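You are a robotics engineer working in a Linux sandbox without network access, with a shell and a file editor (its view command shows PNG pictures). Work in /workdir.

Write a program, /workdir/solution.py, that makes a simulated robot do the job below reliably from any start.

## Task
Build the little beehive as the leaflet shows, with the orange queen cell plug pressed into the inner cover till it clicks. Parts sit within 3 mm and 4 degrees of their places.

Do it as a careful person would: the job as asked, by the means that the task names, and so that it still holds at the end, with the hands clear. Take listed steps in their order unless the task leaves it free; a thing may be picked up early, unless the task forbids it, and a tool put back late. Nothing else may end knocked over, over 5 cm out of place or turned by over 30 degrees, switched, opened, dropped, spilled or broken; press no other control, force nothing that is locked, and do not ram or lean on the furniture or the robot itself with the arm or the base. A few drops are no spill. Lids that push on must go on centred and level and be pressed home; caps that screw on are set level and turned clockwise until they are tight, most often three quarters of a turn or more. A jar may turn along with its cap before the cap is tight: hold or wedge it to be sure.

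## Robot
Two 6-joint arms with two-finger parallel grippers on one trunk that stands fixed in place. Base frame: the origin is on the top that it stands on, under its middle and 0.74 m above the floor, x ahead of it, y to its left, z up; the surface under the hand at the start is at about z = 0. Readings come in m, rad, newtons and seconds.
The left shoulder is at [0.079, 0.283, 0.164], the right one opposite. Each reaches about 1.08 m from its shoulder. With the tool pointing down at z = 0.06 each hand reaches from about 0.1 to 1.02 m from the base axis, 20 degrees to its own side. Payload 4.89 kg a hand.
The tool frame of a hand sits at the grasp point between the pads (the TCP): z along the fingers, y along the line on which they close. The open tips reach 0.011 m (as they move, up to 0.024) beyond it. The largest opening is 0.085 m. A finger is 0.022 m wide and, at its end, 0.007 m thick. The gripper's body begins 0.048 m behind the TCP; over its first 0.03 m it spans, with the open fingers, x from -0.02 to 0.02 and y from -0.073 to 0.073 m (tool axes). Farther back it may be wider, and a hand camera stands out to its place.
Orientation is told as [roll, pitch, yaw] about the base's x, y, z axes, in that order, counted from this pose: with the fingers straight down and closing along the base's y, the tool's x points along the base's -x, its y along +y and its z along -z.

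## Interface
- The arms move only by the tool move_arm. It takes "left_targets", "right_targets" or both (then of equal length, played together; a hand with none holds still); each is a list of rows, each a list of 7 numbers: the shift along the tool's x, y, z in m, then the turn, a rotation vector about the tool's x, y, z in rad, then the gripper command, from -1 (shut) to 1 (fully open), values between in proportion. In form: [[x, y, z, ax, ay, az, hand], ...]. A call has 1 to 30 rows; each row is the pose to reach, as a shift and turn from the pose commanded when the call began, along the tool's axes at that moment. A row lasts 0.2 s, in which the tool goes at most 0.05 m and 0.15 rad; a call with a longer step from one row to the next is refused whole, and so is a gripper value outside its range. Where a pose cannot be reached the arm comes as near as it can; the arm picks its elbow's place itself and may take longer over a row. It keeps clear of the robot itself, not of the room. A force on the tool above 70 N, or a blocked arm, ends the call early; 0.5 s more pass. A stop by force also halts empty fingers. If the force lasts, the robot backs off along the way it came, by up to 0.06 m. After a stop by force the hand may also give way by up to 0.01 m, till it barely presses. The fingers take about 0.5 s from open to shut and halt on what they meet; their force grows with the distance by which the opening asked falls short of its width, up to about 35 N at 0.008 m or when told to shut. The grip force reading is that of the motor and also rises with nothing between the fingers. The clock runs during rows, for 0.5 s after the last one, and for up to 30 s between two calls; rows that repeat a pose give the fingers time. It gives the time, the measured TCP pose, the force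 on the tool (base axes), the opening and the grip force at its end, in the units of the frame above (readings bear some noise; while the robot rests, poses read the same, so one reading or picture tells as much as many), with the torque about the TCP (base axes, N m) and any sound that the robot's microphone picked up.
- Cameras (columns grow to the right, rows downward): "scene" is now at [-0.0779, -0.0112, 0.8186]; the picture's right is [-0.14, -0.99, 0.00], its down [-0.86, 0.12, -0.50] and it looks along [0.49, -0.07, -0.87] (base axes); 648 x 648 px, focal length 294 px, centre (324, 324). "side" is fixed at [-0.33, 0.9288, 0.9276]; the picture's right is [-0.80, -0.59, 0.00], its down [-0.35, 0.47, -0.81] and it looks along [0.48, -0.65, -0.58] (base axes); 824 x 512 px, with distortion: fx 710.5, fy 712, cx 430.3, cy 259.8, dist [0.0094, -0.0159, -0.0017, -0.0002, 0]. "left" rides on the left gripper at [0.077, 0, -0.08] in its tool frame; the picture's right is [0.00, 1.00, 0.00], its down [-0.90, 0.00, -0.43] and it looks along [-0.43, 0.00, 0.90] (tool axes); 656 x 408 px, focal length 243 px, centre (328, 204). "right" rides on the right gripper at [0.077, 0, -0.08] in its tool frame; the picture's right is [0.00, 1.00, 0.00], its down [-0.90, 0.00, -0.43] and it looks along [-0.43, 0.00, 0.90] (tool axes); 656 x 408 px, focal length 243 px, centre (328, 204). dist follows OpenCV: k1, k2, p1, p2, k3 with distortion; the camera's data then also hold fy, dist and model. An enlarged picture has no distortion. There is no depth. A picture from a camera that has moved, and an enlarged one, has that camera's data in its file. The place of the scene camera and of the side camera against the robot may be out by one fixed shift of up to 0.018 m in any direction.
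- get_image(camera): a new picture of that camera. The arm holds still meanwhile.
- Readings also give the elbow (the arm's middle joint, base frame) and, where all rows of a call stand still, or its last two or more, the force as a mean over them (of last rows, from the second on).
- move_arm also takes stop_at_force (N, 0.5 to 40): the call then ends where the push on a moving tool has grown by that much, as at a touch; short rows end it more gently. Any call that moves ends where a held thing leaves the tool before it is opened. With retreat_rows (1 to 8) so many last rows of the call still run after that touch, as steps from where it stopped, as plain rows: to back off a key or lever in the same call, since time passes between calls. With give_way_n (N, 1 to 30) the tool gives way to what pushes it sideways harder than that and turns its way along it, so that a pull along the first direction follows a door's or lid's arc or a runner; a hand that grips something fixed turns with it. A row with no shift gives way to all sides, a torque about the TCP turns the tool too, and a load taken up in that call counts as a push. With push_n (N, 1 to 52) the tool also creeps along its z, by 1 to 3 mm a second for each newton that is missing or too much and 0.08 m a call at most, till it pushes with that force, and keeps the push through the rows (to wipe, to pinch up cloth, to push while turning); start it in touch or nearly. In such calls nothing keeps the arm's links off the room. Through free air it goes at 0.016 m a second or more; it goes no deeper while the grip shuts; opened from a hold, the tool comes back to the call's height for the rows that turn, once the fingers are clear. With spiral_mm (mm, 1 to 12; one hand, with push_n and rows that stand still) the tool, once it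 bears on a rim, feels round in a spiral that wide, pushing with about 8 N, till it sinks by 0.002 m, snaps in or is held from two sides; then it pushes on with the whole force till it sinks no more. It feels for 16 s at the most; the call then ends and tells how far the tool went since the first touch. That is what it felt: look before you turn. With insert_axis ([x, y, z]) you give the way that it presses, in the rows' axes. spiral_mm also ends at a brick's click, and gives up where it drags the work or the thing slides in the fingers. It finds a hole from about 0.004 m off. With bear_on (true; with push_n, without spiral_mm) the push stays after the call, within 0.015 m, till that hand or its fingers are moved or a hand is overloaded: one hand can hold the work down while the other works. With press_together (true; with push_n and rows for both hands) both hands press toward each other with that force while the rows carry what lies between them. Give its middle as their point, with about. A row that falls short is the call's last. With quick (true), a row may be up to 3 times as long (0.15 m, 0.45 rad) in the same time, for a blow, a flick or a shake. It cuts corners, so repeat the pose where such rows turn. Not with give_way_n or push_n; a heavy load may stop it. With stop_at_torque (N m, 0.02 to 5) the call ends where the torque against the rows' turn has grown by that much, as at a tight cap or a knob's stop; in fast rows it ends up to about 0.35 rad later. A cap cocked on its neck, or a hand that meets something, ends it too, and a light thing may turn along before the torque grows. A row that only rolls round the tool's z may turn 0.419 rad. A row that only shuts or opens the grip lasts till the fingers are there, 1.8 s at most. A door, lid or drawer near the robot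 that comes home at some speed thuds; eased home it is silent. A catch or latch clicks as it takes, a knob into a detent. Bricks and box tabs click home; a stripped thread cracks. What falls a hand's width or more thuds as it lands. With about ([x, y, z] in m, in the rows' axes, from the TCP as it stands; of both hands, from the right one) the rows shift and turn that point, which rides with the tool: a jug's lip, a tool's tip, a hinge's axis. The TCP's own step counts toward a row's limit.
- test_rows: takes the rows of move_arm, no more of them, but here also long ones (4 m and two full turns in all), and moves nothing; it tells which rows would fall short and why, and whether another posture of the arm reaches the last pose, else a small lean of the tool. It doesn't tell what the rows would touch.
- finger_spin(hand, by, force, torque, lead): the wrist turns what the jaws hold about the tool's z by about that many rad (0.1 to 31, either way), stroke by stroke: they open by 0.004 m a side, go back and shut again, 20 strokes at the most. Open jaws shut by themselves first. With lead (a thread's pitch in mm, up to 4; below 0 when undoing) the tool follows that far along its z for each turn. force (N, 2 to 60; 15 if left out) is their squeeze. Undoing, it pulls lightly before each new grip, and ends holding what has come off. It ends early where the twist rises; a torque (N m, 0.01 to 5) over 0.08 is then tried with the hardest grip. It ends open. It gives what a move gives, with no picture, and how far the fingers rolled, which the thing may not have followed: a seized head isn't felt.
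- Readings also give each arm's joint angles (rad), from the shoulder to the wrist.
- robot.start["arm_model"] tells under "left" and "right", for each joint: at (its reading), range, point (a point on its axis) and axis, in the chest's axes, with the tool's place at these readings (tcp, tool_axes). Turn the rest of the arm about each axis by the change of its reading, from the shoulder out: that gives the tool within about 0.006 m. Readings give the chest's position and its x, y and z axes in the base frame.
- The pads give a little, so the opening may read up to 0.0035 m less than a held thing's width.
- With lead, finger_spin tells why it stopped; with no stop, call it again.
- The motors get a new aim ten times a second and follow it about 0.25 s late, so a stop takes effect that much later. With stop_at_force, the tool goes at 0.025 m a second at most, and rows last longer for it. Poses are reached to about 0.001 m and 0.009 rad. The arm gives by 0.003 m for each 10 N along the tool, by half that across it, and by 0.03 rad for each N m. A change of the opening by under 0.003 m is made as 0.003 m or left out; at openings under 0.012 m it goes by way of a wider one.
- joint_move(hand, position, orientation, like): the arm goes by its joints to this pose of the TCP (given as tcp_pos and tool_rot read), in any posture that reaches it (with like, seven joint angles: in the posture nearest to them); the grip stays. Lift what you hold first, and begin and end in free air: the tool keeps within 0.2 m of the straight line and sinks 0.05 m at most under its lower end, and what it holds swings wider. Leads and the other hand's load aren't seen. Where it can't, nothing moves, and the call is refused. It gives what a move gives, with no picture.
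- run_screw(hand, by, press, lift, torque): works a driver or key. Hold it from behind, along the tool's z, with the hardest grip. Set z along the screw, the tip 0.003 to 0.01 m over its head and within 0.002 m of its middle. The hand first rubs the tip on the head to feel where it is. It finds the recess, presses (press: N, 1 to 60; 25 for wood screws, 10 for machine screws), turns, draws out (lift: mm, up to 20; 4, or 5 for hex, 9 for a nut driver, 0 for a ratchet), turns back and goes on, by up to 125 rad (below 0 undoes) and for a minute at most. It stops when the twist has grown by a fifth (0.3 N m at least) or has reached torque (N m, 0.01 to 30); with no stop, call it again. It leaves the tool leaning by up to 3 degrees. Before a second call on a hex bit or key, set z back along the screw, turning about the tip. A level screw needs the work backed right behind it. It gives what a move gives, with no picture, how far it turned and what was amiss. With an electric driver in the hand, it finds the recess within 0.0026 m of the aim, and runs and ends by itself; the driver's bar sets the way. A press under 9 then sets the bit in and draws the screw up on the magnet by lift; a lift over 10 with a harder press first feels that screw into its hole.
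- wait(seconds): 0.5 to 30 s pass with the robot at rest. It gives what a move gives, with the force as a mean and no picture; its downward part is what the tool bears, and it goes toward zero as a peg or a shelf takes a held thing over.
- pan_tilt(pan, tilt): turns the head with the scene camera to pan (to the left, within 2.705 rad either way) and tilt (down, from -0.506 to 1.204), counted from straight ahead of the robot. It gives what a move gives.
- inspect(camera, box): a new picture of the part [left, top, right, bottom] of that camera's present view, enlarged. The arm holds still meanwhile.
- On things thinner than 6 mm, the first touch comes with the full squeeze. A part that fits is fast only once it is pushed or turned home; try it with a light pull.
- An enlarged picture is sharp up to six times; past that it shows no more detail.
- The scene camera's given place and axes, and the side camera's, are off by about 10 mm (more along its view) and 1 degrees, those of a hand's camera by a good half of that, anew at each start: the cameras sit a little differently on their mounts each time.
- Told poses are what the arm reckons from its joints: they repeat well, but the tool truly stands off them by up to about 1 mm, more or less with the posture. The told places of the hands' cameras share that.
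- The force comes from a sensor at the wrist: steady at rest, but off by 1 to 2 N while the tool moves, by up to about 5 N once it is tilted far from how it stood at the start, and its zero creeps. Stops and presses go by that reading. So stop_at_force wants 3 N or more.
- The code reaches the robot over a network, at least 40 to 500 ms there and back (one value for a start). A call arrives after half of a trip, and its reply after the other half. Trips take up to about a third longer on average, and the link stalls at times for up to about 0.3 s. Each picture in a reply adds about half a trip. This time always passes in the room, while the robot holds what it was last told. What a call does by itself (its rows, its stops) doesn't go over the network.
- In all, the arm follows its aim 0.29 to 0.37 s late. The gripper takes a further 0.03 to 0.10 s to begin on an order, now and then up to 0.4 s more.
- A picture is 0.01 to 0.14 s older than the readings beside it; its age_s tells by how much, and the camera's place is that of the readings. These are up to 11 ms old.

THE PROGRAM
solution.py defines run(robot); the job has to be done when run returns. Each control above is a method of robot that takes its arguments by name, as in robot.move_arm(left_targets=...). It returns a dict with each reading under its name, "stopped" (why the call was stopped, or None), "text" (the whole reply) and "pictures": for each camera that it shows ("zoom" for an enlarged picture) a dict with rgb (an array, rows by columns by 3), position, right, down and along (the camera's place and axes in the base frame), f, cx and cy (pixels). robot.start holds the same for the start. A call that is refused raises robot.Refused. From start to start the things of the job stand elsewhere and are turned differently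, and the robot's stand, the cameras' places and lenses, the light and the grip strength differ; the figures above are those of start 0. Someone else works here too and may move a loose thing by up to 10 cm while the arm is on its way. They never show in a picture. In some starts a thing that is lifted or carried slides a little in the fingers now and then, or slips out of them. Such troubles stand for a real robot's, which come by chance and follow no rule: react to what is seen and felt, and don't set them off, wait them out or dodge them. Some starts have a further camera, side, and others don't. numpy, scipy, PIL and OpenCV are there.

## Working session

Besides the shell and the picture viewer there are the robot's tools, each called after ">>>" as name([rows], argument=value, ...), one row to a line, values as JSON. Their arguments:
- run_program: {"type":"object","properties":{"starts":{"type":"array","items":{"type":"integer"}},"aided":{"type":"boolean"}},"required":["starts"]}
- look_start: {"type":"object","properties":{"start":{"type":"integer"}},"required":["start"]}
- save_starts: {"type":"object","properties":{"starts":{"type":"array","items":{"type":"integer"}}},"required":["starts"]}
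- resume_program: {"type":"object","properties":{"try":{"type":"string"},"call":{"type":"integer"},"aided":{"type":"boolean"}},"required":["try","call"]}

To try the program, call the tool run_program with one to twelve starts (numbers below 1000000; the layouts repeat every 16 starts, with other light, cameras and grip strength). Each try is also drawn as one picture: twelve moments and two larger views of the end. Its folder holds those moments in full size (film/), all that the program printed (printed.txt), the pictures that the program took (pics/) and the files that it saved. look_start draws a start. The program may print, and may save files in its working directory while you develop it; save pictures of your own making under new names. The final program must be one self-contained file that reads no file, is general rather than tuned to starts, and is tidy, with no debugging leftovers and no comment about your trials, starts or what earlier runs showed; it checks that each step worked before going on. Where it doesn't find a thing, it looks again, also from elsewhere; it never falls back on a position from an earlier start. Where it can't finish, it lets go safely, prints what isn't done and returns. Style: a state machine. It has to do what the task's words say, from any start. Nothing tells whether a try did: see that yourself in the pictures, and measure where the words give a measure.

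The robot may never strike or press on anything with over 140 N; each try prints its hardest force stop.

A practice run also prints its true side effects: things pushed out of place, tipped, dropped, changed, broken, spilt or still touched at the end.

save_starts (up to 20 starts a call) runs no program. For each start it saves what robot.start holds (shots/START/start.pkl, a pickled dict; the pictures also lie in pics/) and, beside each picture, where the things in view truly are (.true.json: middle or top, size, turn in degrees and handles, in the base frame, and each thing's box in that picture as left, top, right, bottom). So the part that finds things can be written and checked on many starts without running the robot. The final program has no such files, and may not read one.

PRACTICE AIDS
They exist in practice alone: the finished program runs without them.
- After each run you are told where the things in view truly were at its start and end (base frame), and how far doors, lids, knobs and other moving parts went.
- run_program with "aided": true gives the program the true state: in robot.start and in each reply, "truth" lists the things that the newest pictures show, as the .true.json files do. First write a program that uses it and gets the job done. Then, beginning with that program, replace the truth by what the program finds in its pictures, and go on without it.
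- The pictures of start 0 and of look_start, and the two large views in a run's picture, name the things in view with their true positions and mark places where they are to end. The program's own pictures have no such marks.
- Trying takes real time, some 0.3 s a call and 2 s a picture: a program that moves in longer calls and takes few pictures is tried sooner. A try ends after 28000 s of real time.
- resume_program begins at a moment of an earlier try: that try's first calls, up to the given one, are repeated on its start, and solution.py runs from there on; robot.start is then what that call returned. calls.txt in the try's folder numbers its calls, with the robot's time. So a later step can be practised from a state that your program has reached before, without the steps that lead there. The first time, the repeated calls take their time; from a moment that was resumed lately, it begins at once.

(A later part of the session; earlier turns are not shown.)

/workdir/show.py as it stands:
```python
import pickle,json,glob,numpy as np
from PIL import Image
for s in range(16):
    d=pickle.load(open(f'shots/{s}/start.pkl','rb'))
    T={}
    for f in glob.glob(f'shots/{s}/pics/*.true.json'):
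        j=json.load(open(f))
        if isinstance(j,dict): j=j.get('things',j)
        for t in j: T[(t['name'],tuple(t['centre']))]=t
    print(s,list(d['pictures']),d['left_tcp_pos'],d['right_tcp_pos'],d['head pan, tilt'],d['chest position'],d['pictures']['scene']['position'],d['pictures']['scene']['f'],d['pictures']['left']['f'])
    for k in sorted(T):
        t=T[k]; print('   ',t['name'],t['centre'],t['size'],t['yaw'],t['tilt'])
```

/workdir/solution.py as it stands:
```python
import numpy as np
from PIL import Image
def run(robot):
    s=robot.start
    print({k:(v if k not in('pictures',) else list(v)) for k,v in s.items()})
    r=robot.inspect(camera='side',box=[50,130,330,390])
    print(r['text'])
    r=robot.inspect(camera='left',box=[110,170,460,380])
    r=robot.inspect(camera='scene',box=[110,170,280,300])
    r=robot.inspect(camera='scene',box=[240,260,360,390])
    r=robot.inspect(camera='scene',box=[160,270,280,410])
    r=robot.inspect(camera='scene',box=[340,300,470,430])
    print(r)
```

View /workdir/tmp/mos0.png

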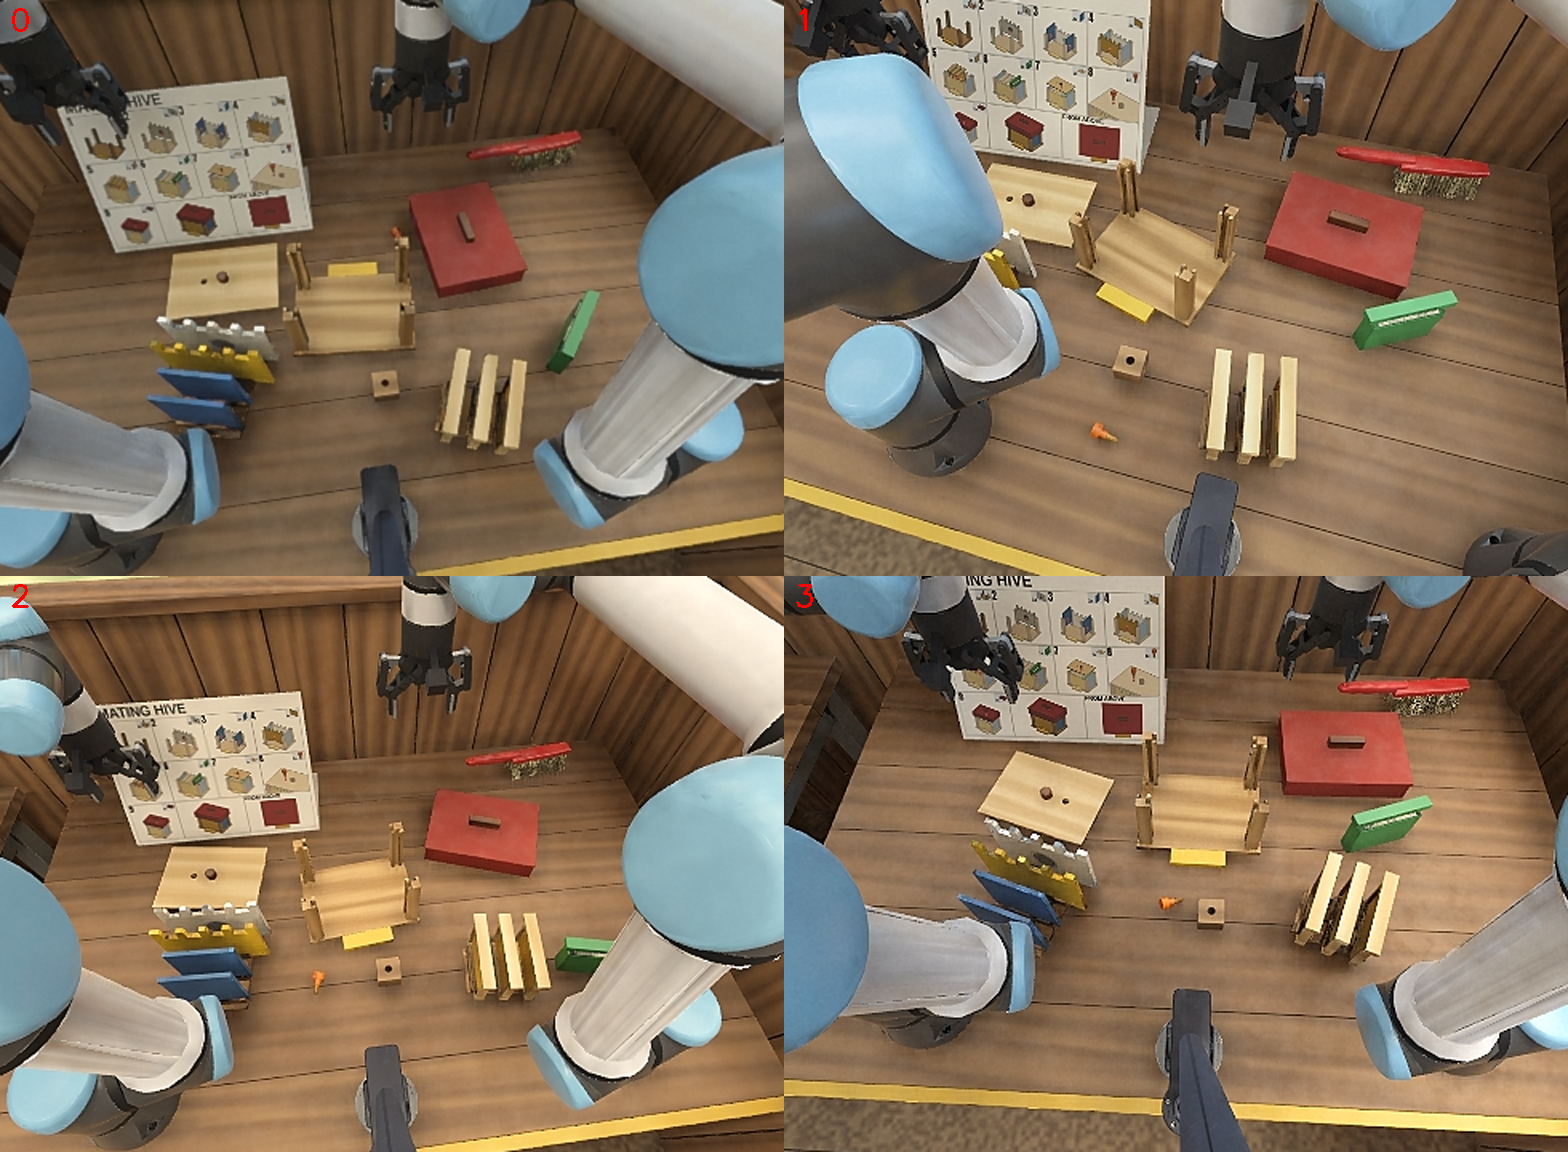

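View /workdir/tmp/mos1.png

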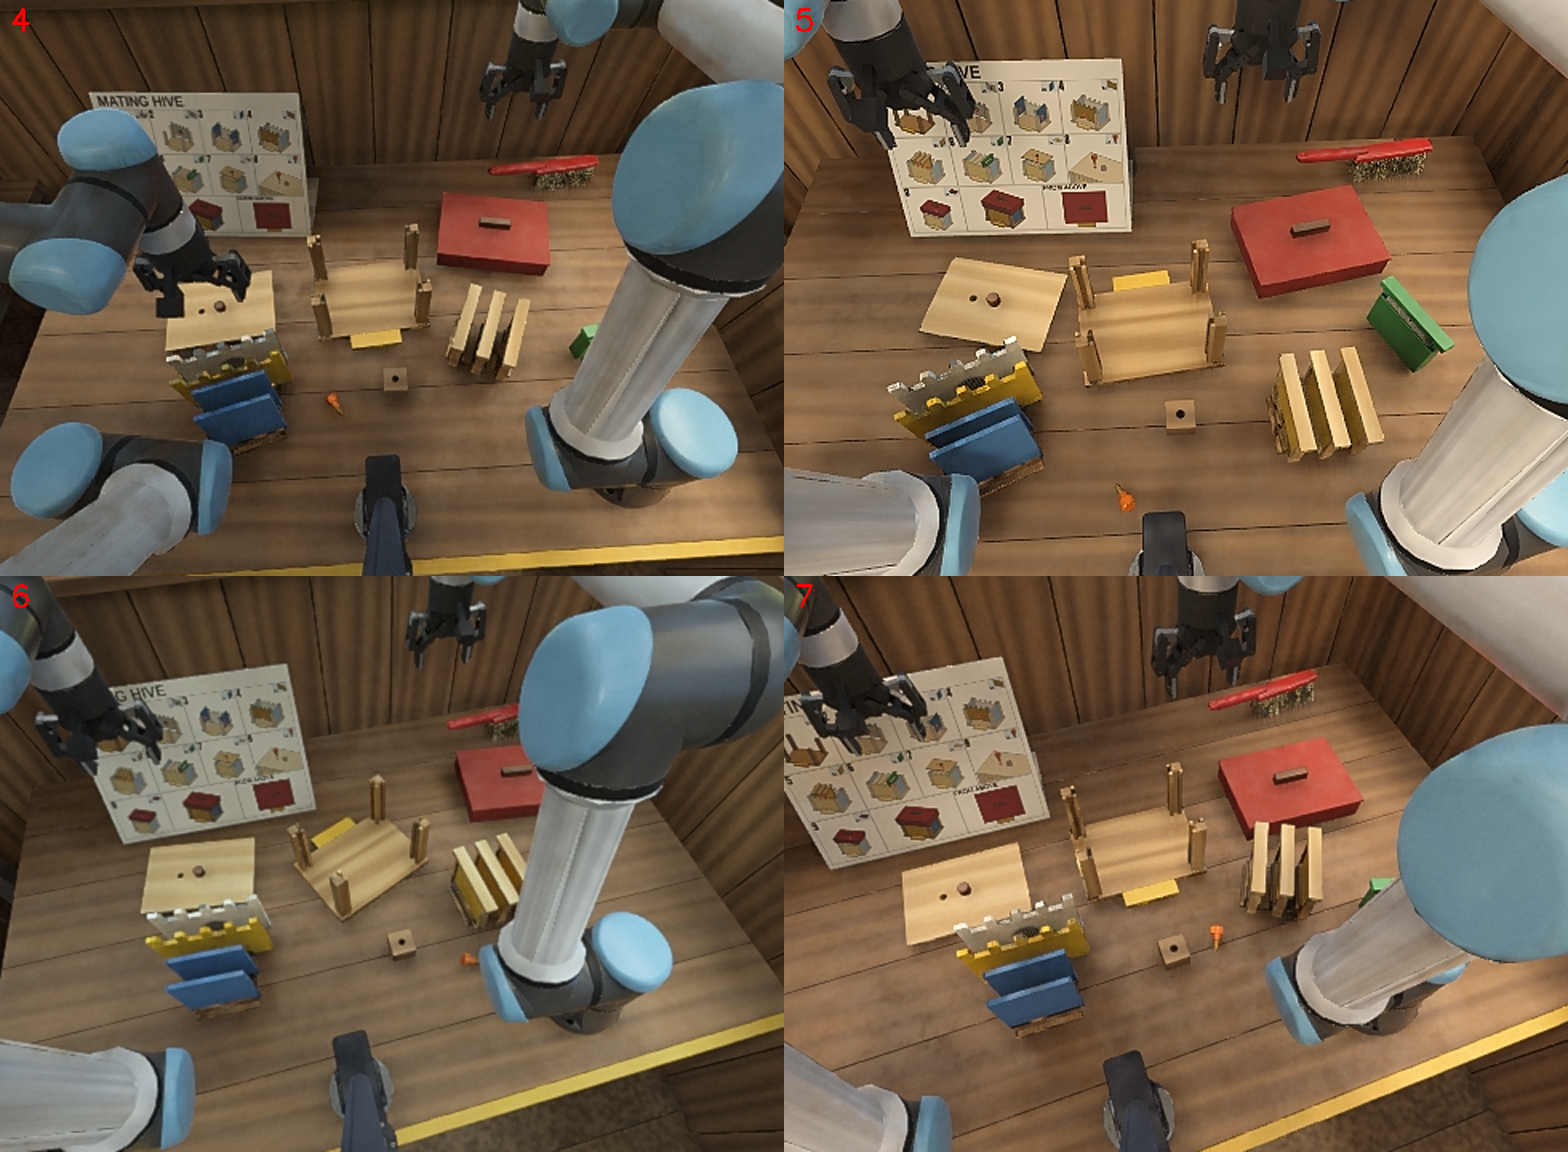

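View /workdir/tmp/mos2.png

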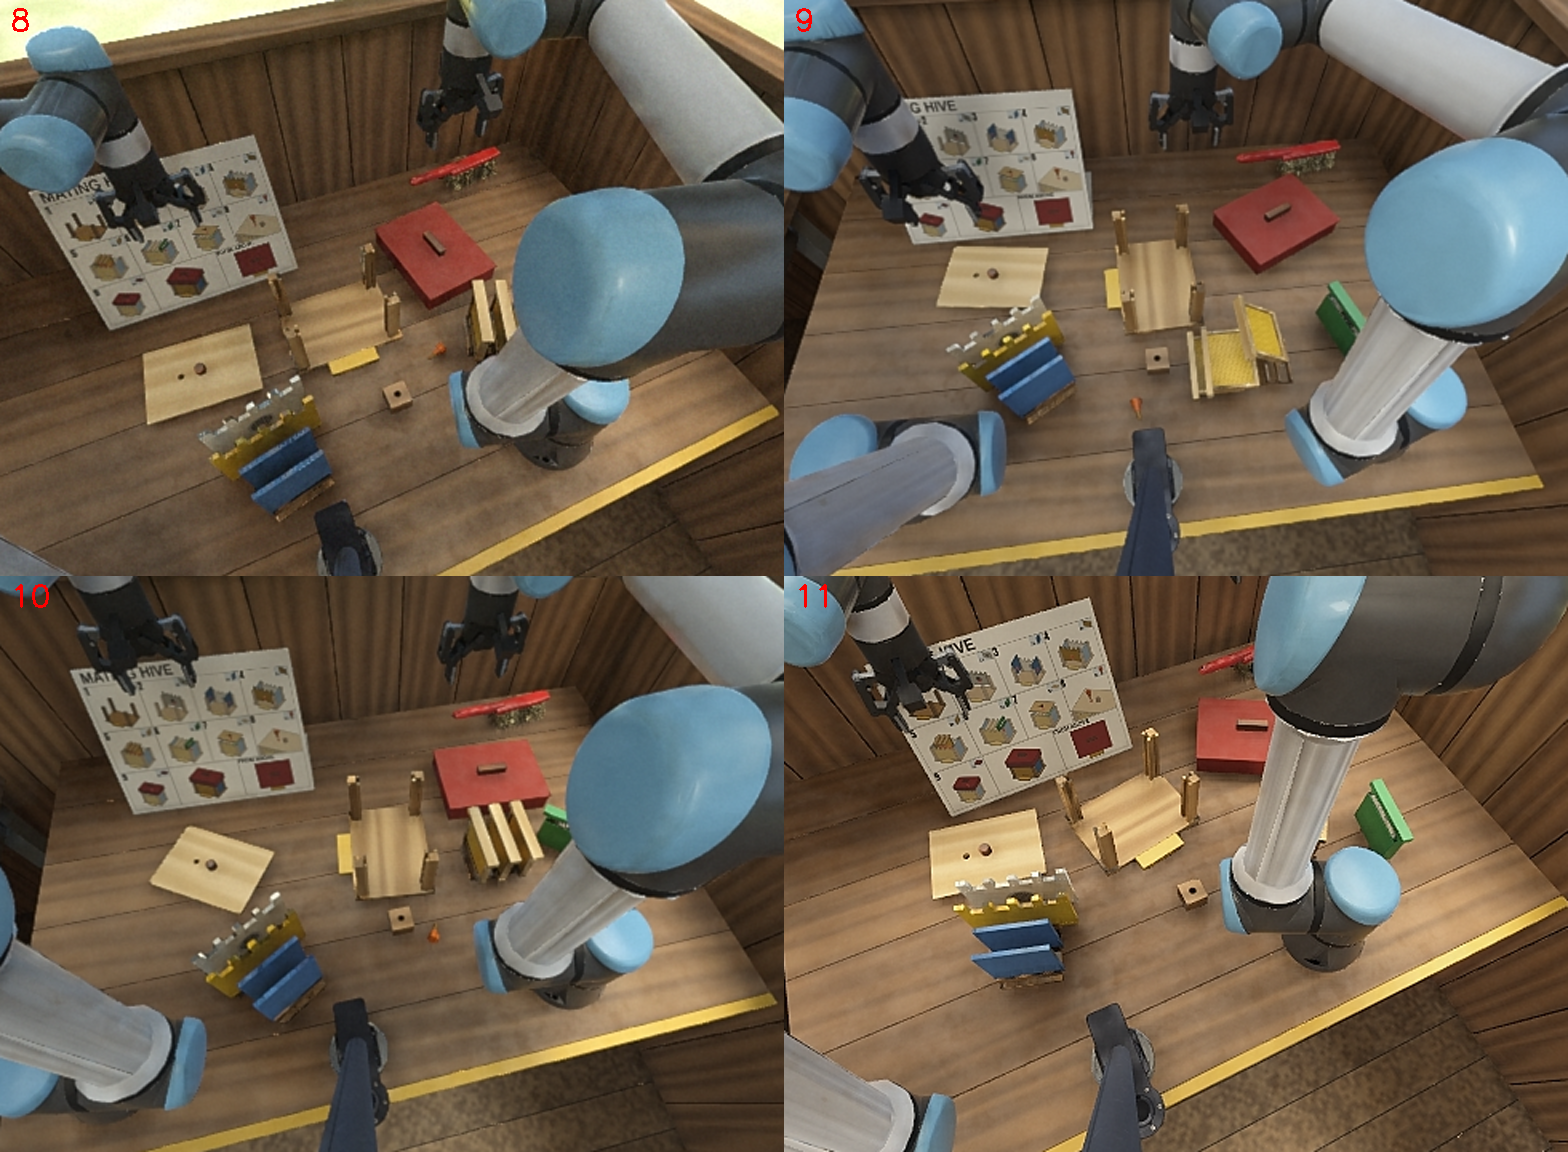

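View /workdir/tmp/mos3.png

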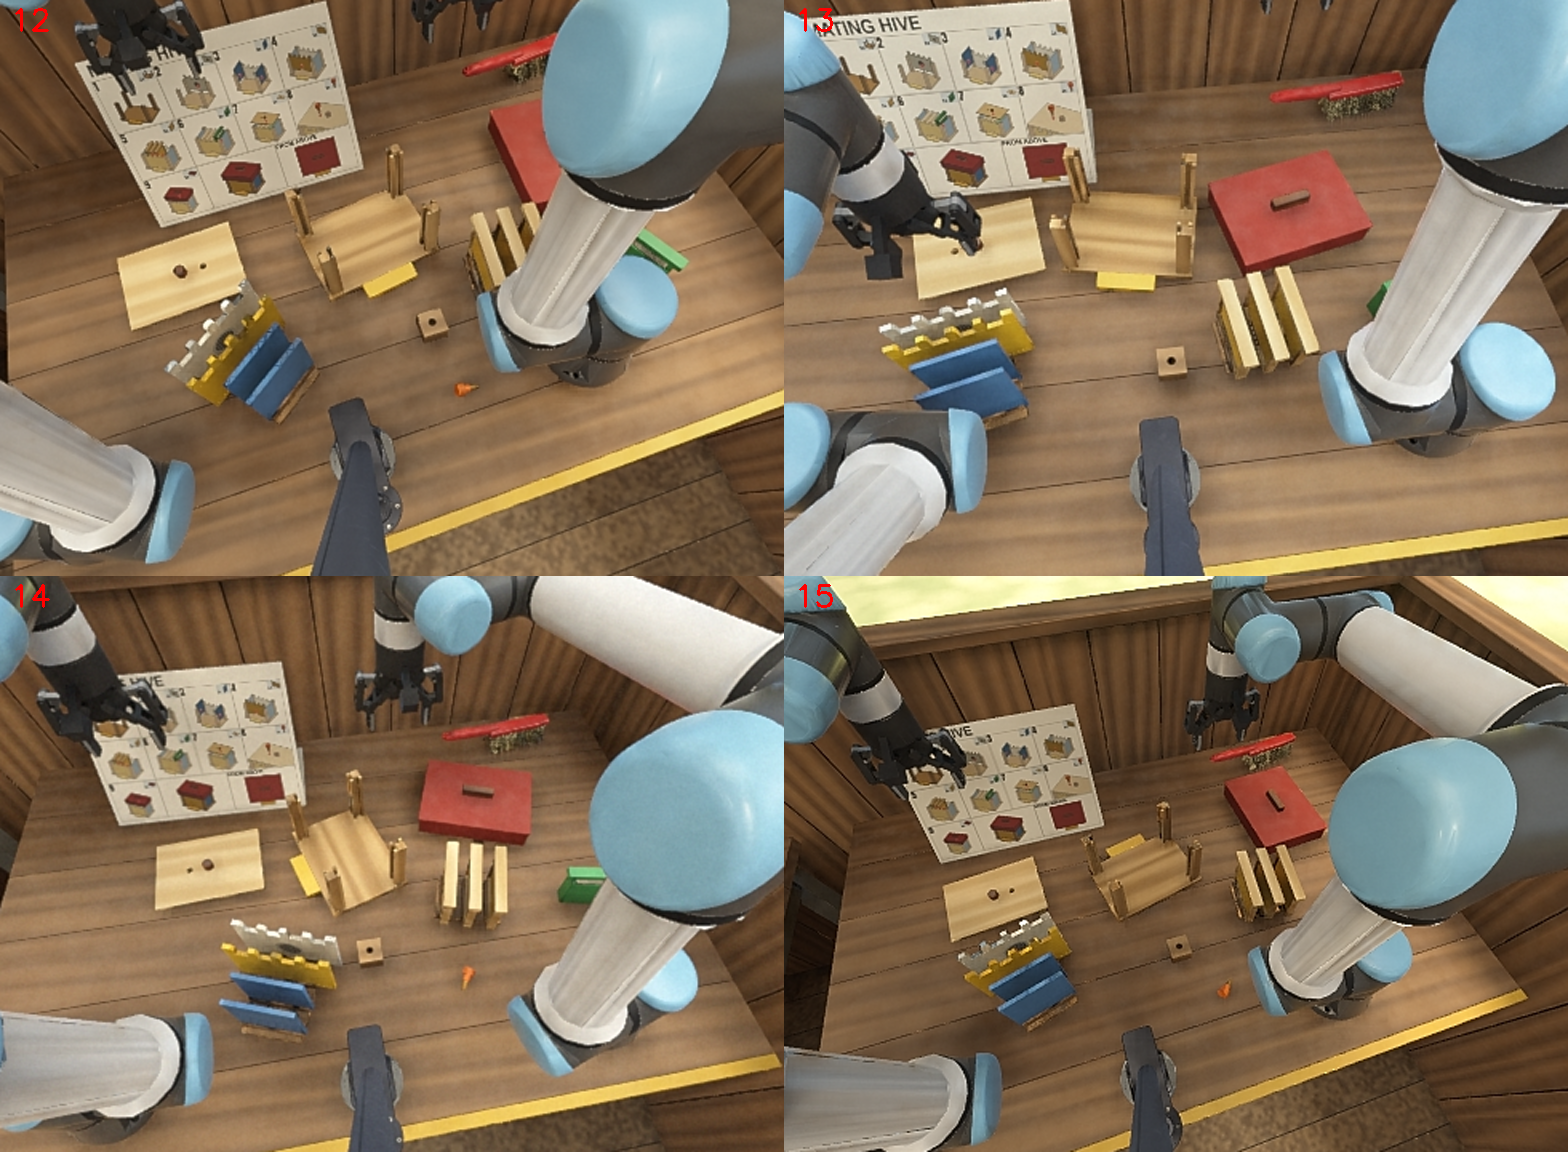

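```bash
cd /workdir; mkdir -p dev; cat > dev/base0.py <<'EOF'
import time, math, pickle
import numpy as np, cv2
from scipy.spatial.transform import Rotation as Rot
R0=np.diag([-1.,1.,-1.])
def rpy2R(r): return Rot.from_euler('xyz',r).as_matrix()@R0
def down(yaw,pitch=0): return Rot.from_euler('z',yaw).as_matrix()@Rot.from_euler('y',pitch).as_matrix()@R0
class Bot:
    def __init__(s,robot):
        s.r=robot; s.last=dict(robot.start); s.g={'left':1.,'right':1.}
    def upd(s,r):
        s.last.update(r); return r
    def pose(s,h): return np.array(s.last[h+'_tcp_pos']),rpy2R(s.last[h+'_tool_rot'])
    def go(s,h,p,R=None,g=None,step=0.045,**kw):
        p0,Ra=s.pose(h)
        if R is None: R=Ra
        if g is not None: s.g[h]=g
        d=Ra.T@(np.array(p)-p0); w=Rot.from_matrix(Ra.T@R).as_rotvec()
        n=max(1,math.ceil(np.linalg.norm(d)/step),math.ceil(np.linalg.norm(w)/0.14))
        rows=[list(d*i/n)+list(w*i/n)+[s.g[h]] for i in range(1,n+1)]
        rows=[[float(x) for x in r] for r in rows]
        if len(rows)>30:
            s.upd(s.r.move_arm(**{h+'_targets':rows[:30]},**kw))
            return s.go(h,p,R,g,step,**kw)
        return s.upd(s.r.move_arm(**{h+'_targets':rows},**kw))
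def proj(c,P):
    d=np.array(P)-c['position']
    z=d@c['along']
    return np.array([c['cx']+c['f']*(d@c['right'])/z,c['cy']+c['f']*(d@c['down'])/z]).T
EOF
cat dev/base0.py > solution.py; cat >> solution.py <<'EOF'
def run(robot):
    b=Bot(robot)
    t=time.time()
    r=b.go('left',[0.40,0.29,0.40],down(0))
    print(time.time()-t, r['text'], list(r['pictures']), [k for k in r])
    r=b.go('left',[0.50,0.29,0.33],down(0,-0.45))
    print(r['text'])
    t=time.time()
    r=robot.get_image(camera='left')
    print(time.time()-t, r['text'], list(r['pictures']), [k for k in r])
    r=b.go('left',[0.40,0.45,0.40],down(0))
    r=robot.get_image(camera='scene')
    for j in range(3):
        for i in range(3):
            x=115+i*52;y=180+j*33
            t=time.time()
            robot.inspect(camera='scene',box=[x,y,x+64,y+48])
            print(time.time()-t)
EOF
```

```text
(no output)
```

>>> run_program(starts=[0], aided=true)

```text
start 0: the program ran to its end; ended at 16 s after 14 calls; force stops 0; side effects: none; picture: runs/003_start0/film.png
truly, at the start (base frame, m): hive floor middle [0.403, 0.01, 0.068], turned 85.0 degrees; blue side board middle [0.204, 0.277, 0.069], turned -104.0 degrees; blue side board middle [0.247, 0.266, 0.069], turned -104.0 degrees; yellow entrance board middle [0.289, 0.256, 0.069], turned -104.0 degrees; white vent board middle [0.332, 0.245, 0.069], turned -104.0 degrees; wax frame middle [0.172, -0.138, 0.058], turned -111.0 degrees; wax frame middle [0.156, -0.181, 0.058], turned -111.0 degrees; wax frame middle [0.139, -0.224, 0.058], turned -111.0 degrees; fondant feeder middle [0.264, -0.376, 0.05], turned -128.0 degrees; inner cover middle [0.502, 0.266, 0.014], turned -91.0 degrees; hive roof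 middle [0.528, -0.237, 0.034], turned -174.0 degrees; queen cell plug middle [0.559, -0.102, 0.008], turned -126.0 degrees; beehive leaflet middle [0.708, 0.29, 0.133], turned -89.0 degrees; cell block middle [0.226, -0.03, 0.017], turned -90.0 degrees
truly, at the end (base frame, m): hive floor middle [0.403, 0.01, 0.068], turned 85.0 degrees; blue side board middle [0.204, 0.277, 0.069], turned -104.0 degrees; blue side board middle [0.247, 0.266, 0.069], turned -104.0 degrees; yellow entrance board middle [0.289, 0.256, 0.069], turned -104.0 degrees; white vent board middle [0.332, 0.245, 0.069], turned -104.0 degrees; wax frame middle [0.172, -0.138, 0.058], turned -111.0 degrees; wax frame middle [0.156, -0.181, 0.058], turned -111.0 degrees; wax frame middle [0.139, -0.224, 0.058], turned -111.0 degrees; fondant feeder middle [0.264, -0.376, 0.05], turned -128.0 degrees; inner cover middle [0.502, 0.266, 0.014], turned -91.0 degrees; hive roof middle [0.528, -0.237, 0.034], turned -174.0 degrees; queen cell plug middle [0.559, -0.102, 0.008], turned -126.0 degrees; cell block middle [0.226, -0.03, 0.017], turned -90.0 degrees
1.6093127727508545 time_s: 1.9
left_tcp_pos: [0.3992, 0.2901, 0.4]
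left_tool_rot: [0.002, -0.003, 0.0]
left_contact_force: [0.5, -0.1, -0.2]
left_ft_torque: [0.02, 0.08, 0.0]
left_width: 0.085
left_finger_force: 0.0
left_joint angles: [-0.012, -0.353, 0.0, 1.721, 1.37, 1.573, -0.01]
left_elbow: [-0.0871, 0.411, 0.563]
right_tcp_pos: [0.5454, -0.1296, 0.3148]
right_tool_rot: [0.0, 0.0, 0.002]
right_contact_force: [-0.1, 0.0, 0.1]
right_ft_torque: [0.0, -0.01, -0.01]
right_width: 0.085
right_finger_force: 0.0
right_joint angles: [0.3, 0.14, 0.0, 1.504, 1.642, 1.571, 0.298]
right_elbow: [0.114, -0.396, 0.5849]
left joints allow a turn about the tool's z of: [2.967, -2.967]
chest position: [-0.0001, 0.0002, 0.1642]
chest axes: [[1.0, 0.0001, 0.0], [-0.0001, 1.0, 0.0], [0.0, 0.0, 1.0]]
head pan, tilt: [-0.136, 1.051] [] ['stopped', 'text', 'time_s', 'left_tcp_pos', 'left_tool_rot', 'left_contact_force', 'left_ft_torque', 'left_width', 'left_finger_force', 'left_joint angles', 'left_elbow', 'right_tcp_pos', 'right_tool_rot', 'right_contact_force', 'right_ft_torque', 'right_width', 'right_finger_force', 'right_joint angles', 'right_elbow', "left joints allow a turn about the tool's z of", 'chest position', 'chest axes', 'head pan, tilt', 'truth', 'pictures']
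time_s: 4.1
left_tcp_pos: [0.4999, 0.2898, 0.3294]
left_tool_rot: [-0.002, -0.442, 0.0]
left_contact_force: [0.1, 0.2, 1.2]
left_ft_torque: [-0.03, 0.05, 0.0]
left_width: 0.085
left_finger_force: 0.0
left_joint angles: [-0.012, -0.344, 0.0, 2.065, 2.162, 1.564, -0.01]
left_elbow: [-0.083, 0.411, 0.5641]
right_tcp_pos: [0.5454, -0.1296, 0.3148]
right_tool_rot: [0.0, 0.0, 0.002]
right_contact_force: [0.1, -0.1, 0.1]
right_ft_torque: [0.02, 0.01, 0.0]
right_width: 0.085
right_finger_force: 0.1
right_joint angles: [0.3, 0.138, 0.0, 1.504, 1.642, 1.571, 0.298]
right_elbow: [0.114, -0.396, 0.5849]
left joints allow a turn about the tool's z of: [2.967, -2.967]
chest position: [-0.0001, 0.0002, 0.1642]
chest axes: [[1.0, 0.0, 0.0], [0.0, 1.0, 0.0], [0.0, 0.0, 1.0]]
head pan, tilt: [-0.136, 1.051]
1.7183117866516113 taken ['left'] ['stopped', 'text', 'taken', 'truth', 'pictures']
1.5442326068878174
1.7329599857330322
1.8256990909576416
1.7404401302337646
1.7128808498382568
1.9765067100524902
1.6208877563476562
1.5970678329467773
1.6140389442443848
```

>>> save_starts(starts=[25,41,57,20,36,29,21,17,16,32])

```text
shots/25: start.pkl, pics/000_scene.true.json, pics/000_right.true.json, pics/000_left.true.json, pics/000_side.true.json
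shots/41: start.pkl, pics/000_scene.true.json, pics/000_right.true.json, pics/000_left.true.json, pics/000_side.true.json
shots/57: start.pkl, pics/000_scene.true.json, pics/000_right.true.json, pics/000_left.true.json, pics/000_side.true.json
shots/20: start.pkl, pics/000_scene.true.json, pics/000_right.true.json, pics/000_left.true.json, pics/000_side.true.json
shots/36: start.pkl, pics/000_scene.true.json, pics/000_right.true.json, pics/000_left.true.json, pics/000_side.true.json
shots/29: start.pkl, pics/000_scene.true.json, pics/000_right.true.json, pics/000_left.true.json, pics/000_side.true.json
shots/21: start.pkl, pics/000_scene.true.json, pics/000_right.true.json, pics/000_left.true.json, pics/000_side.true.json
shots/17: start.pkl, pics/000_scene.true.json, pics/000_right.true.json, pics/000_left.true.json, pics/000_side.true.json
shots/16: start.pkl, pics/000_scene.true.json, pics/000_right.true.json, pics/000_left.true.json, pics/000_side.true.json
shots/32: start.pkl, pics/000_scene.true.json, pics/000_right.true.json, pics/000_left.true.json, pics/000_side.true.json
```

```bash
cd /workdir; sed -i 's/for s in range(16):/import sys\nfor s in map(int,sys.argv[1:]):/' show.py; python3 show.py 25 41 57 20 36 29 21 17 16 32| grep -E "^[0-9]|wax|blue|yellow"; ls runs/003_start0/pics; cat > tile.py <<'EOF'
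import sys,cv2,numpy as np
out=sys.argv[1]; n=int(sys.argv[2]); sc=float(sys.argv[3]); fs=sys.argv[4:]
ims=[cv2.imread(f) for f in fs]
ims=[cv2.resize(i,None,fx=sc,fy=sc,interpolation=cv2.INTER_AREA if sc<1 else cv2.INTER_CUBIC) for i in ims]
H=max(i.shape[0] for i in ims);W=max(i.shape[1] for i in ims)
m=np.zeros((H*((len(ims)+n-1)//n),W*n,3),np.uint8)
for k,i in enumerate(ims):
    cv2.putText(i,fs[k].split('/')[-1][:-4],(4,14),0,0.5,(0,255,255),1)
    m[k//n*H:k//n*H+i.shape[0],k%n*W:k%n*W+i.shape[1]]=i
cv2.imwrite(out,m)
EOF
python3 tile.py tmp/a.png 3 0.8 runs/003_start0/pics/*zoom.png
```

```text
25 ['scene', 'right', 'left', 'side'] [0.5595, 0.2969, 0.3068] [0.5271, -0.1927, 0.3495] [-0.105, 1.089] [-0.0001, -0.0001, 0.1642] [-0.0813 -0.0083  0.8155] 331.7 243.4
    blue side board [0.178, 0.187, 0.069] [0.119, 0.008, 0.122] -58.0 0
    blue side board [0.216, 0.21, 0.069] [0.119, 0.008, 0.122] -58.0 0
    wax frame [0.205, -0.17, 0.04] [0.022, 0.142, 0.1] 87.0 96
    wax frame [0.208, -0.145, 0.019] [0.022, 0.142, 0.1] 87.0 99
    wax frame [0.256, -0.245, 0.041] [0.022, 0.142, 0.1] -81.0 58
    yellow entrance board [0.253, 0.233, 0.069] [0.18, 0.008, 0.122] -58.0 0
41 ['scene', 'right', 'left', 'side'] [0.4578, 0.3252, 0.3188] [0.5452, -0.1336, 0.3181] [-0.094, 1.068] [0.0001, -0.0001, 0.1641] [-0.0792 -0.0076  0.8172] 305.1 243.4
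    blue side board [0.178, 0.187, 0.069] [0.119, 0.008, 0.122] -58.0 0
    blue side board [0.216, 0.21, 0.069] [0.119, 0.008, 0.122] -58.0 0
    wax frame [0.205, -0.17, 0.04] [0.022, 0.142, 0.1] 87.0 96
    wax frame [0.208, -0.145, 0.019] [0.022, 0.142, 0.1] 87.0 99
    wax frame [0.256, -0.245, 0.041] [0.022, 0.142, 0.1] -81.0 58
    yellow entrance board [0.253, 0.233, 0.069] [0.18, 0.008, 0.122] -58.0 0
57 ['scene', 'right', 'left', 'side'] [0.5361, 0.2967, 0.3091] [0.4622, -0.1091, 0.366] [-0.115, 1.058] [0.0002, 0.0001, 0.164] [-0.0784 -0.0095  0.8181] 243.1 243.4
    blue side board [0.178, 0.187, 0.069] [0.119, 0.008, 0.122] -58.0 0
    blue side board [0.216, 0.21, 0.069] [0.119, 0.008, 0.122] -58.0 0
    wax frame [0.205, -0.17, 0.04] [0.022, 0.142, 0.1] 87.0 96
    wax frame [0.208, -0.145, 0.019] [0.022, 0.142, 0.1] 87.0 99
    wax frame [0.256, -0.245, 0.041] [0.022, 0.142, 0.1] -81.0 58
    yellow entrance board [0.253, 0.233, 0.069] [0.18, 0.008, 0.122] -58.0 0
20 ['scene', 'right', 'left', 'side'] [0.3149, 0.2268, 0.2826] [0.6533, -0.2822, 0.2834] [-0.094, 1.096] [-0.0001, -0.0, 0.1641] [-0.0819 -0.0074  0.8149] 289.9 243.4
    blue side board [0.148, 0.231, 0.069] [0.119, 0.008, 0.122] -75.0 8
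    blue side board [0.19, 0.243, 0.069] [0.119, 0.008, 0.122] -75.0 9
    wax frame [0.276, -0.251, 0.058] [0.022, 0.142, 0.1] -113.0 0
    wax frame [0.294, -0.209, 0.058] [0.022, 0.142, 0.1] -113.0 0
    wax frame [0.311, -0.166, 0.058] [0.022, 0.142, 0.1] -113.0 0
    yellow entrance board [0.226, 0.253, 0.069] [0.18, 0.008, 0.122] -75.0 0
36 ['scene', 'right', 'left', 'side'] [0.3024, 0.2438, 0.2753] [0.6526, -0.2821, 0.2758] [-0.131, 1.028] [-0.0, -0.0002, 0.1638] [-0.0757 -0.0111  0.8204] 323.5 243.4
    blue side board [0.148, 0.231, 0.069] [0.119, 0.008, 0.122] -75.0 8
    blue side board [0.19, 0.243, 0.069] [0.119, 0.008, 0.122] -75.0 8
    wax frame [0.276, -0.251, 0.058] [0.022, 0.142, 0.1] -113.0 0
    wax frame [0.294, -0.209, 0.058] [0.022, 0.142, 0.1] -113.0 0
    wax frame [0.311, -0.166, 0.058] [0.022, 0.142, 0.1] -113.0 0
    yellow entrance board [0.226, 0.253, 0.069] [0.18, 0.008, 0.122] -75.0 0
29 ['scene', 'right', 'left', 'side'] [0.3312, 0.2028, 0.2392] [0.6533, -0.2816, 0.2718] [-0.096, 1.094] [0.0002, -0.0001, 0.1641] [-0.0818 -0.0075  0.8151] 281.5 243.4
    blue side board [0.138, 0.259, 0.069] [0.119, 0.008, 0.122] -77.0 9
    blue side board [0.18, 0.269, 0.069] [0.119, 0.008, 0.122] -77.0 8
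    wax frame [0.201, -0.131, 0.058] [0.022, 0.142, 0.1] -83.0 0
    wax frame [0.206, -0.177, 0.058] [0.022, 0.142, 0.1] -83.0 0
    wax frame [0.212, -0.223, 0.058] [0.022, 0.142, 0.1] -83.0 0
    yellow entrance board [0.221, 0.279, 0.069] [0.18, 0.008, 0.122] -77.0 5
21 ['scene', 'right', 'left', 'side'] [0.3947, 0.2645, 0.3517] [0.5541, -0.0916, 0.356] [-0.079, 1.075] [-0.0001, 0.0, 0.1643] [-0.0796 -0.0063  0.8167] 252.1 243.4
    blue side board [0.167, 0.237, 0.069] [0.119, 0.008, 0.122] -67.0 8
    blue side board [0.2, 0.251, 0.069] [0.119, 0.008, 0.122] -67.0 0
    wax frame [0.213, -0.191, 0.058] [0.022, 0.142, 0.1] -86.0 0
    wax frame [0.216, -0.237, 0.058] [0.022, 0.142, 0.1] -86.0 0
    wax frame [0.219, -0.283, 0.058] [0.022, 0.142, 0.1] -86.0 0
    yellow entrance board [0.241, 0.268, 0.069] [0.18, 0.008, 0.122] -67.0 0
17 ['scene', 'right', 'left', 'side'] [0.4507, 0.5337, 0.3565] [0.3841, 0.0575, 0.2915] [0.248, 1.049] [0.0002, -0.0, 0.1639] [-0.0795  0.0204  0.8188] 309.8 243.4
    blue side board [0.233, 0.495, 0.069] [0.119, 0.008, 0.122] -100.0 0
    blue side board [0.276, 0.487, 0.069] [0.119, 0.008, 0.122] -100.0 0
    wax frame [0.176, 0.022, 0.058] [0.022, 0.142, 0.1] -82.0 0
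    wax frame [0.183, -0.023, 0.058] [0.022, 0.142, 0.1] -82.0 0
    wax frame [0.189, -0.069, 0.058] [0.022, 0.142, 0.1] -82.0 0
    yellow entrance board [0.319, 0.479, 0.069] [0.18, 0.008, 0.122] -100.0 0
16 ['scene', 'right', 'left', 'side'] [0.6623, 0.3759, 0.2834] [0.5568, -0.0679, 0.2945] [-0.115, 1.089] [0.0, -0.0001, 0.1639] [-0.0814 -0.009   0.8155] 262.0 243.4
    blue side board [0.204, 0.277, 0.069] [0.119, 0.008, 0.122] -104.0 0
    blue side board [0.247, 0.266, 0.069] [0.119, 0.008, 0.122] -104.0 0
    wax frame [0.139, -0.224, 0.058] [0.022, 0.142, 0.1] -111.0 0
    wax frame [0.156, -0.181, 0.058] [0.022, 0.142, 0.1] -111.0 0
    wax frame [0.172, -0.138, 0.058] [0.022, 0.142, 0.1] -111.0 0
    yellow entrance board [0.289, 0.256, 0.069] [0.18, 0.008, 0.122] -104.0 0
32 ['scene', 'right', 'left', 'side'] [0.5782, 0.3923, 0.2975] [0.5436, -0.138, 0.3123] [-0.098, 1.011] [0.0, 0.0, 0.1642] [-0.0738 -0.0084  0.822 ] 269.3 243.4
    blue side board [0.204, 0.277, 0.069] [0.119, 0.008, 0.122] -104.0 0
    blue side board [0.247, 0.266, 0.069] [0.119, 0.008, 0.122] -104.0 0
    wax frame [0.139, -0.224, 0.058] [0.022, 0.142, 0.1] -111.0 0
    wax frame [0.156, -0.181, 0.058] [0.022, 0.142, 0.1] -111.0 0
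    wax frame [0.172, -0.138, 0.058] [0.022, 0.142, 0.1] -111.0 0
    yellow entrance board [0.289, 0.256, 0.069] [0.18, 0.008, 0.122] -104.0 0
000_left.json
000_left.png
000_right.json
000_right.png
000_scene.json
000_scene.png
000_side.json
000_side.png
003_left.json
003_left.png
006_scene.json
006_scene.png
007_zoom.json
007_zoom.png
008_zoom.json
008_zoom.png
009_zoom.json
009_zoom.png
010_zoom.json
010_zoom.png
011_zoom.json
011_zoom.png
012_zoom.json
012_zoom.png
013_zoom.json
013_zoom.png
015_zoom.json
015_zoom.png
016_zoom.json
016_zoom.png
```

View /workdir/tmp/a.png

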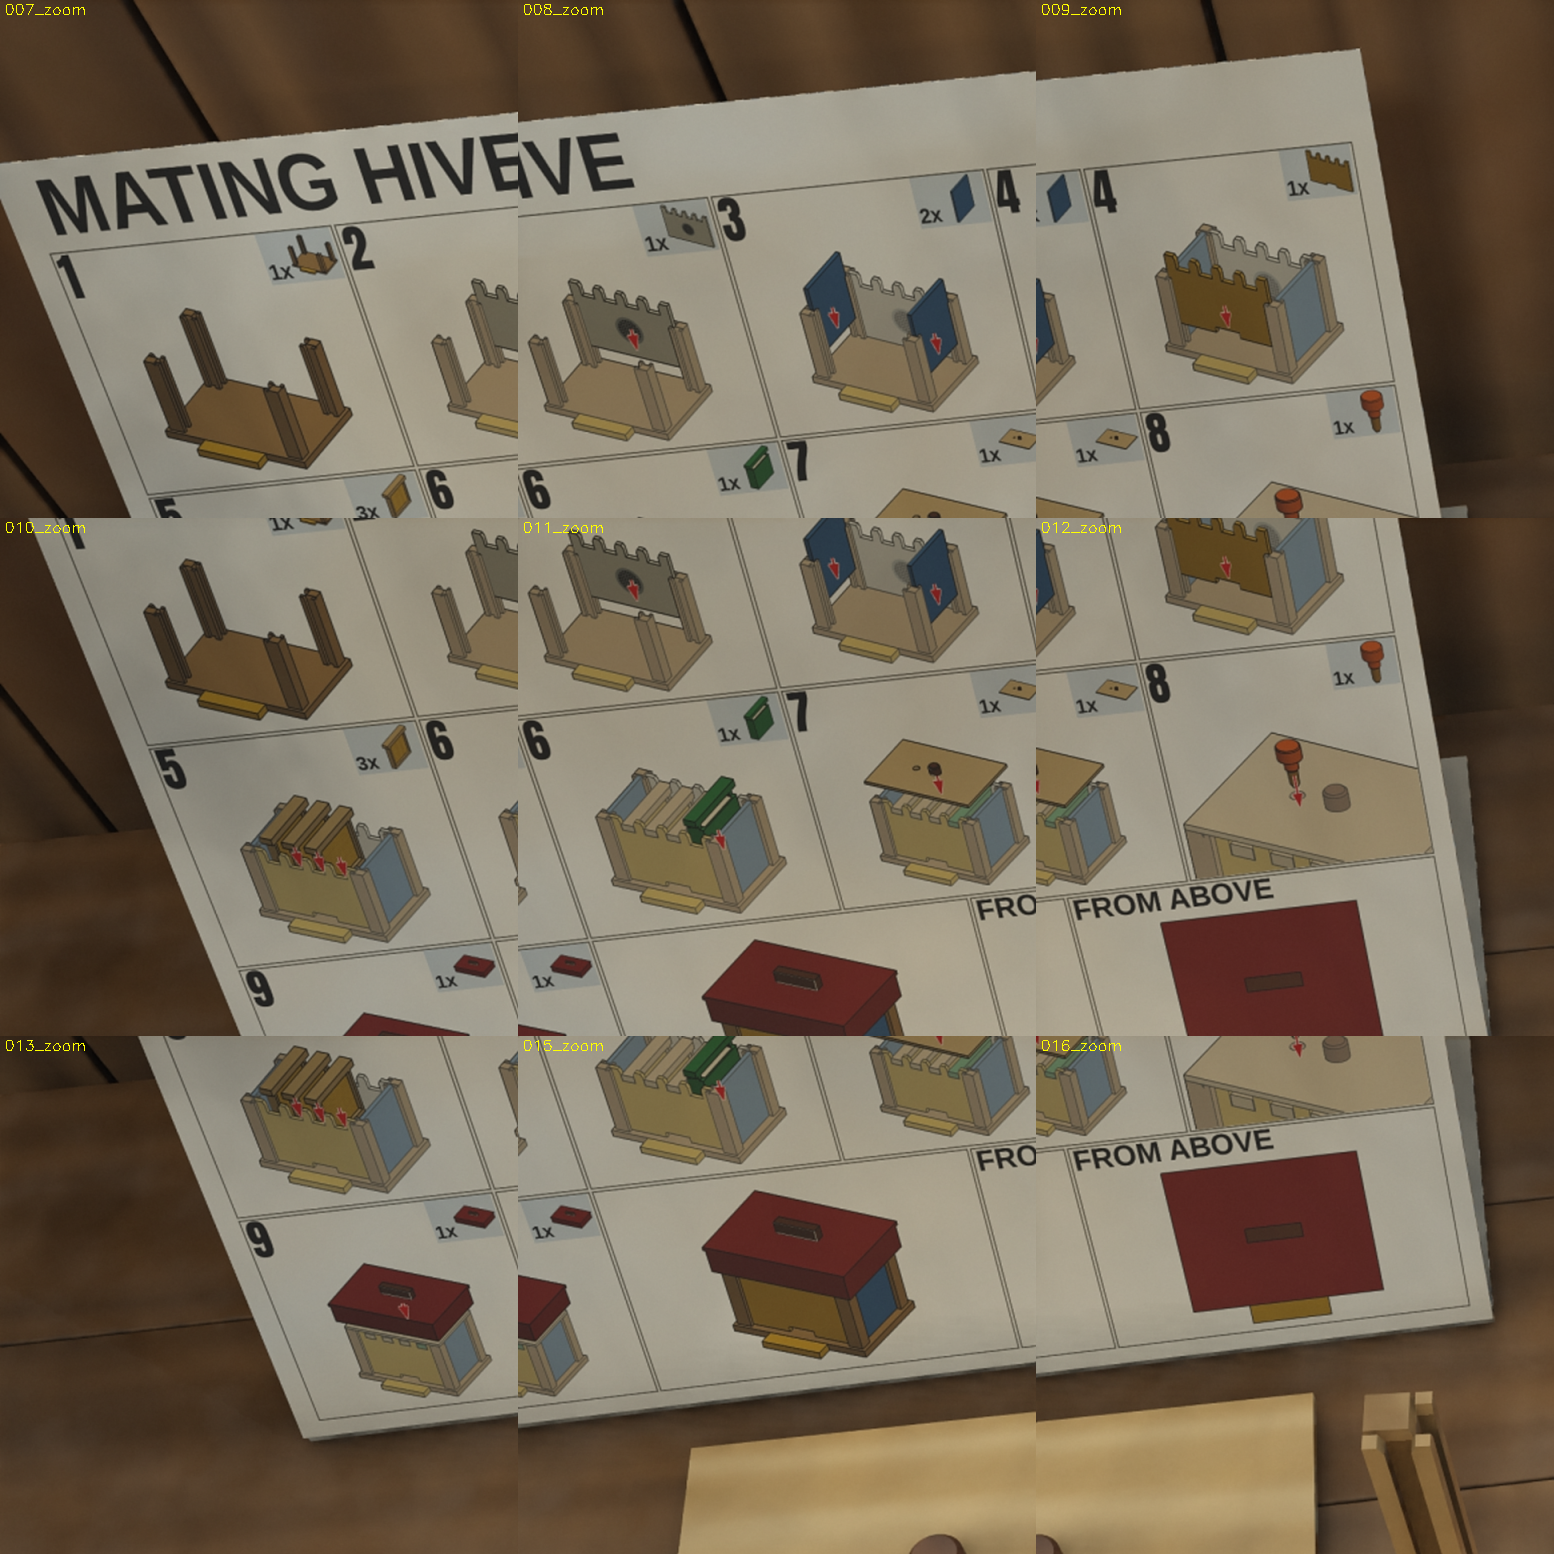

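```bash
cd /workdir; cat >> dev/base0.py <<'EOF'
CAM=np.array([0.077,0,-0.08]); AL=np.array([-0.4308,0,0.9025])
def view(b,h,T,yaw,pitch,dist,size=None,zs=0.3):
    R=down(yaw,pitch); p=np.array(T)-R@AL*dist-R@CAM
    b.go(h,p,R); b.go(h,p,R)
    if size is None: return b.r.get_image(camera=h)['pictures'][h]
    w=243*size/dist/2; hh=w*408/656
    return b.r.inspect(camera=h,box=[int(328-w),int(204-hh),int(328+w),int(204+hh)])['pictures']['zoom']
EOF
cat dev/base0.py > solution.py; cat >> solution.py <<'EOF'
def run(robot):
    b=Bot(robot)
    H=np.array([0.403,0.01,0]); a=math.radians(85); Rh=Rot.from_euler('z',a).as_matrix()
    b.go('left',[0.45,0.3,0.35],down(0))
    b.go('right',[0.45,-0.2,0.35],down(0))
    y=a-math.pi/2
    view(b,'right',H+[0,0,0.13],y,0.445,0.25,0.33)
    for sx,sy in((1,1),(-1,1),(1,-1),(-1,-1)):
        view(b,'right',H+Rh@[sx*0.097,sy*0.068,0.13],y,0.445,0.18,0.07)
    view(b,'right',H+Rh@[-0.097,-0.068,0.12],y+0.7,-0.4,0.22,0.09)
    view(b,'right',H+Rh@[-0.097,-0.068,0.12],y,-0.5,0.22,0.09)
    view(b,'right',[0.559,-0.102,0.008],0.6,0.445,0.28,0.08)
    view(b,'right',[0.528,-0.237,0.05],0.1,0.445,0.3,0.42)
    view(b,'right',[0.264,-0.376,0.05],0.9,-0.3,0.3,0.22)
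    view(b,'right',[0.264,-0.376,0.05],-0.66,-0.3,0.3,0.22)
    view(b,'right',[0.264,-0.376,0.1],0.9,0.445,0.25,0.22)
    b.go('right',[0.35,-0.2,0.35],down(0))
    view(b,'right',[0.172,-0.138,0.06],-1.94,-0.4,0.3,0.25)
    view(b,'right',[0.156,-0.181,0.1],-1.94,0.445,0.25,0.28)
    b.go('right',[0.35,-0.2,0.35],down(0))
    view(b,'right',[0.226,-0.03,0.034],0,0.445,0.25,0.1)
    b.go('right',[0.45,-0.3,0.35],down(0))
    view(b,'left',[0.502,0.266,0.014],0,0.3,0.3,0.33)
    view(b,'left',[0.502,0.28,0.014],0,0.3,0.3,0.1)
    view(b,'left',[0.27,0.26,0.13],-0.245,0.445,0.2,0.3)
    view(b,'left',[0.30,0.25,0.1],-0.245,-0.1,0.25,0.25)
    view(b,'left',[0.27,0.26,0.05],1.33,-0.3,0.33,0.28)
EOF
```

```text
(no output)
```

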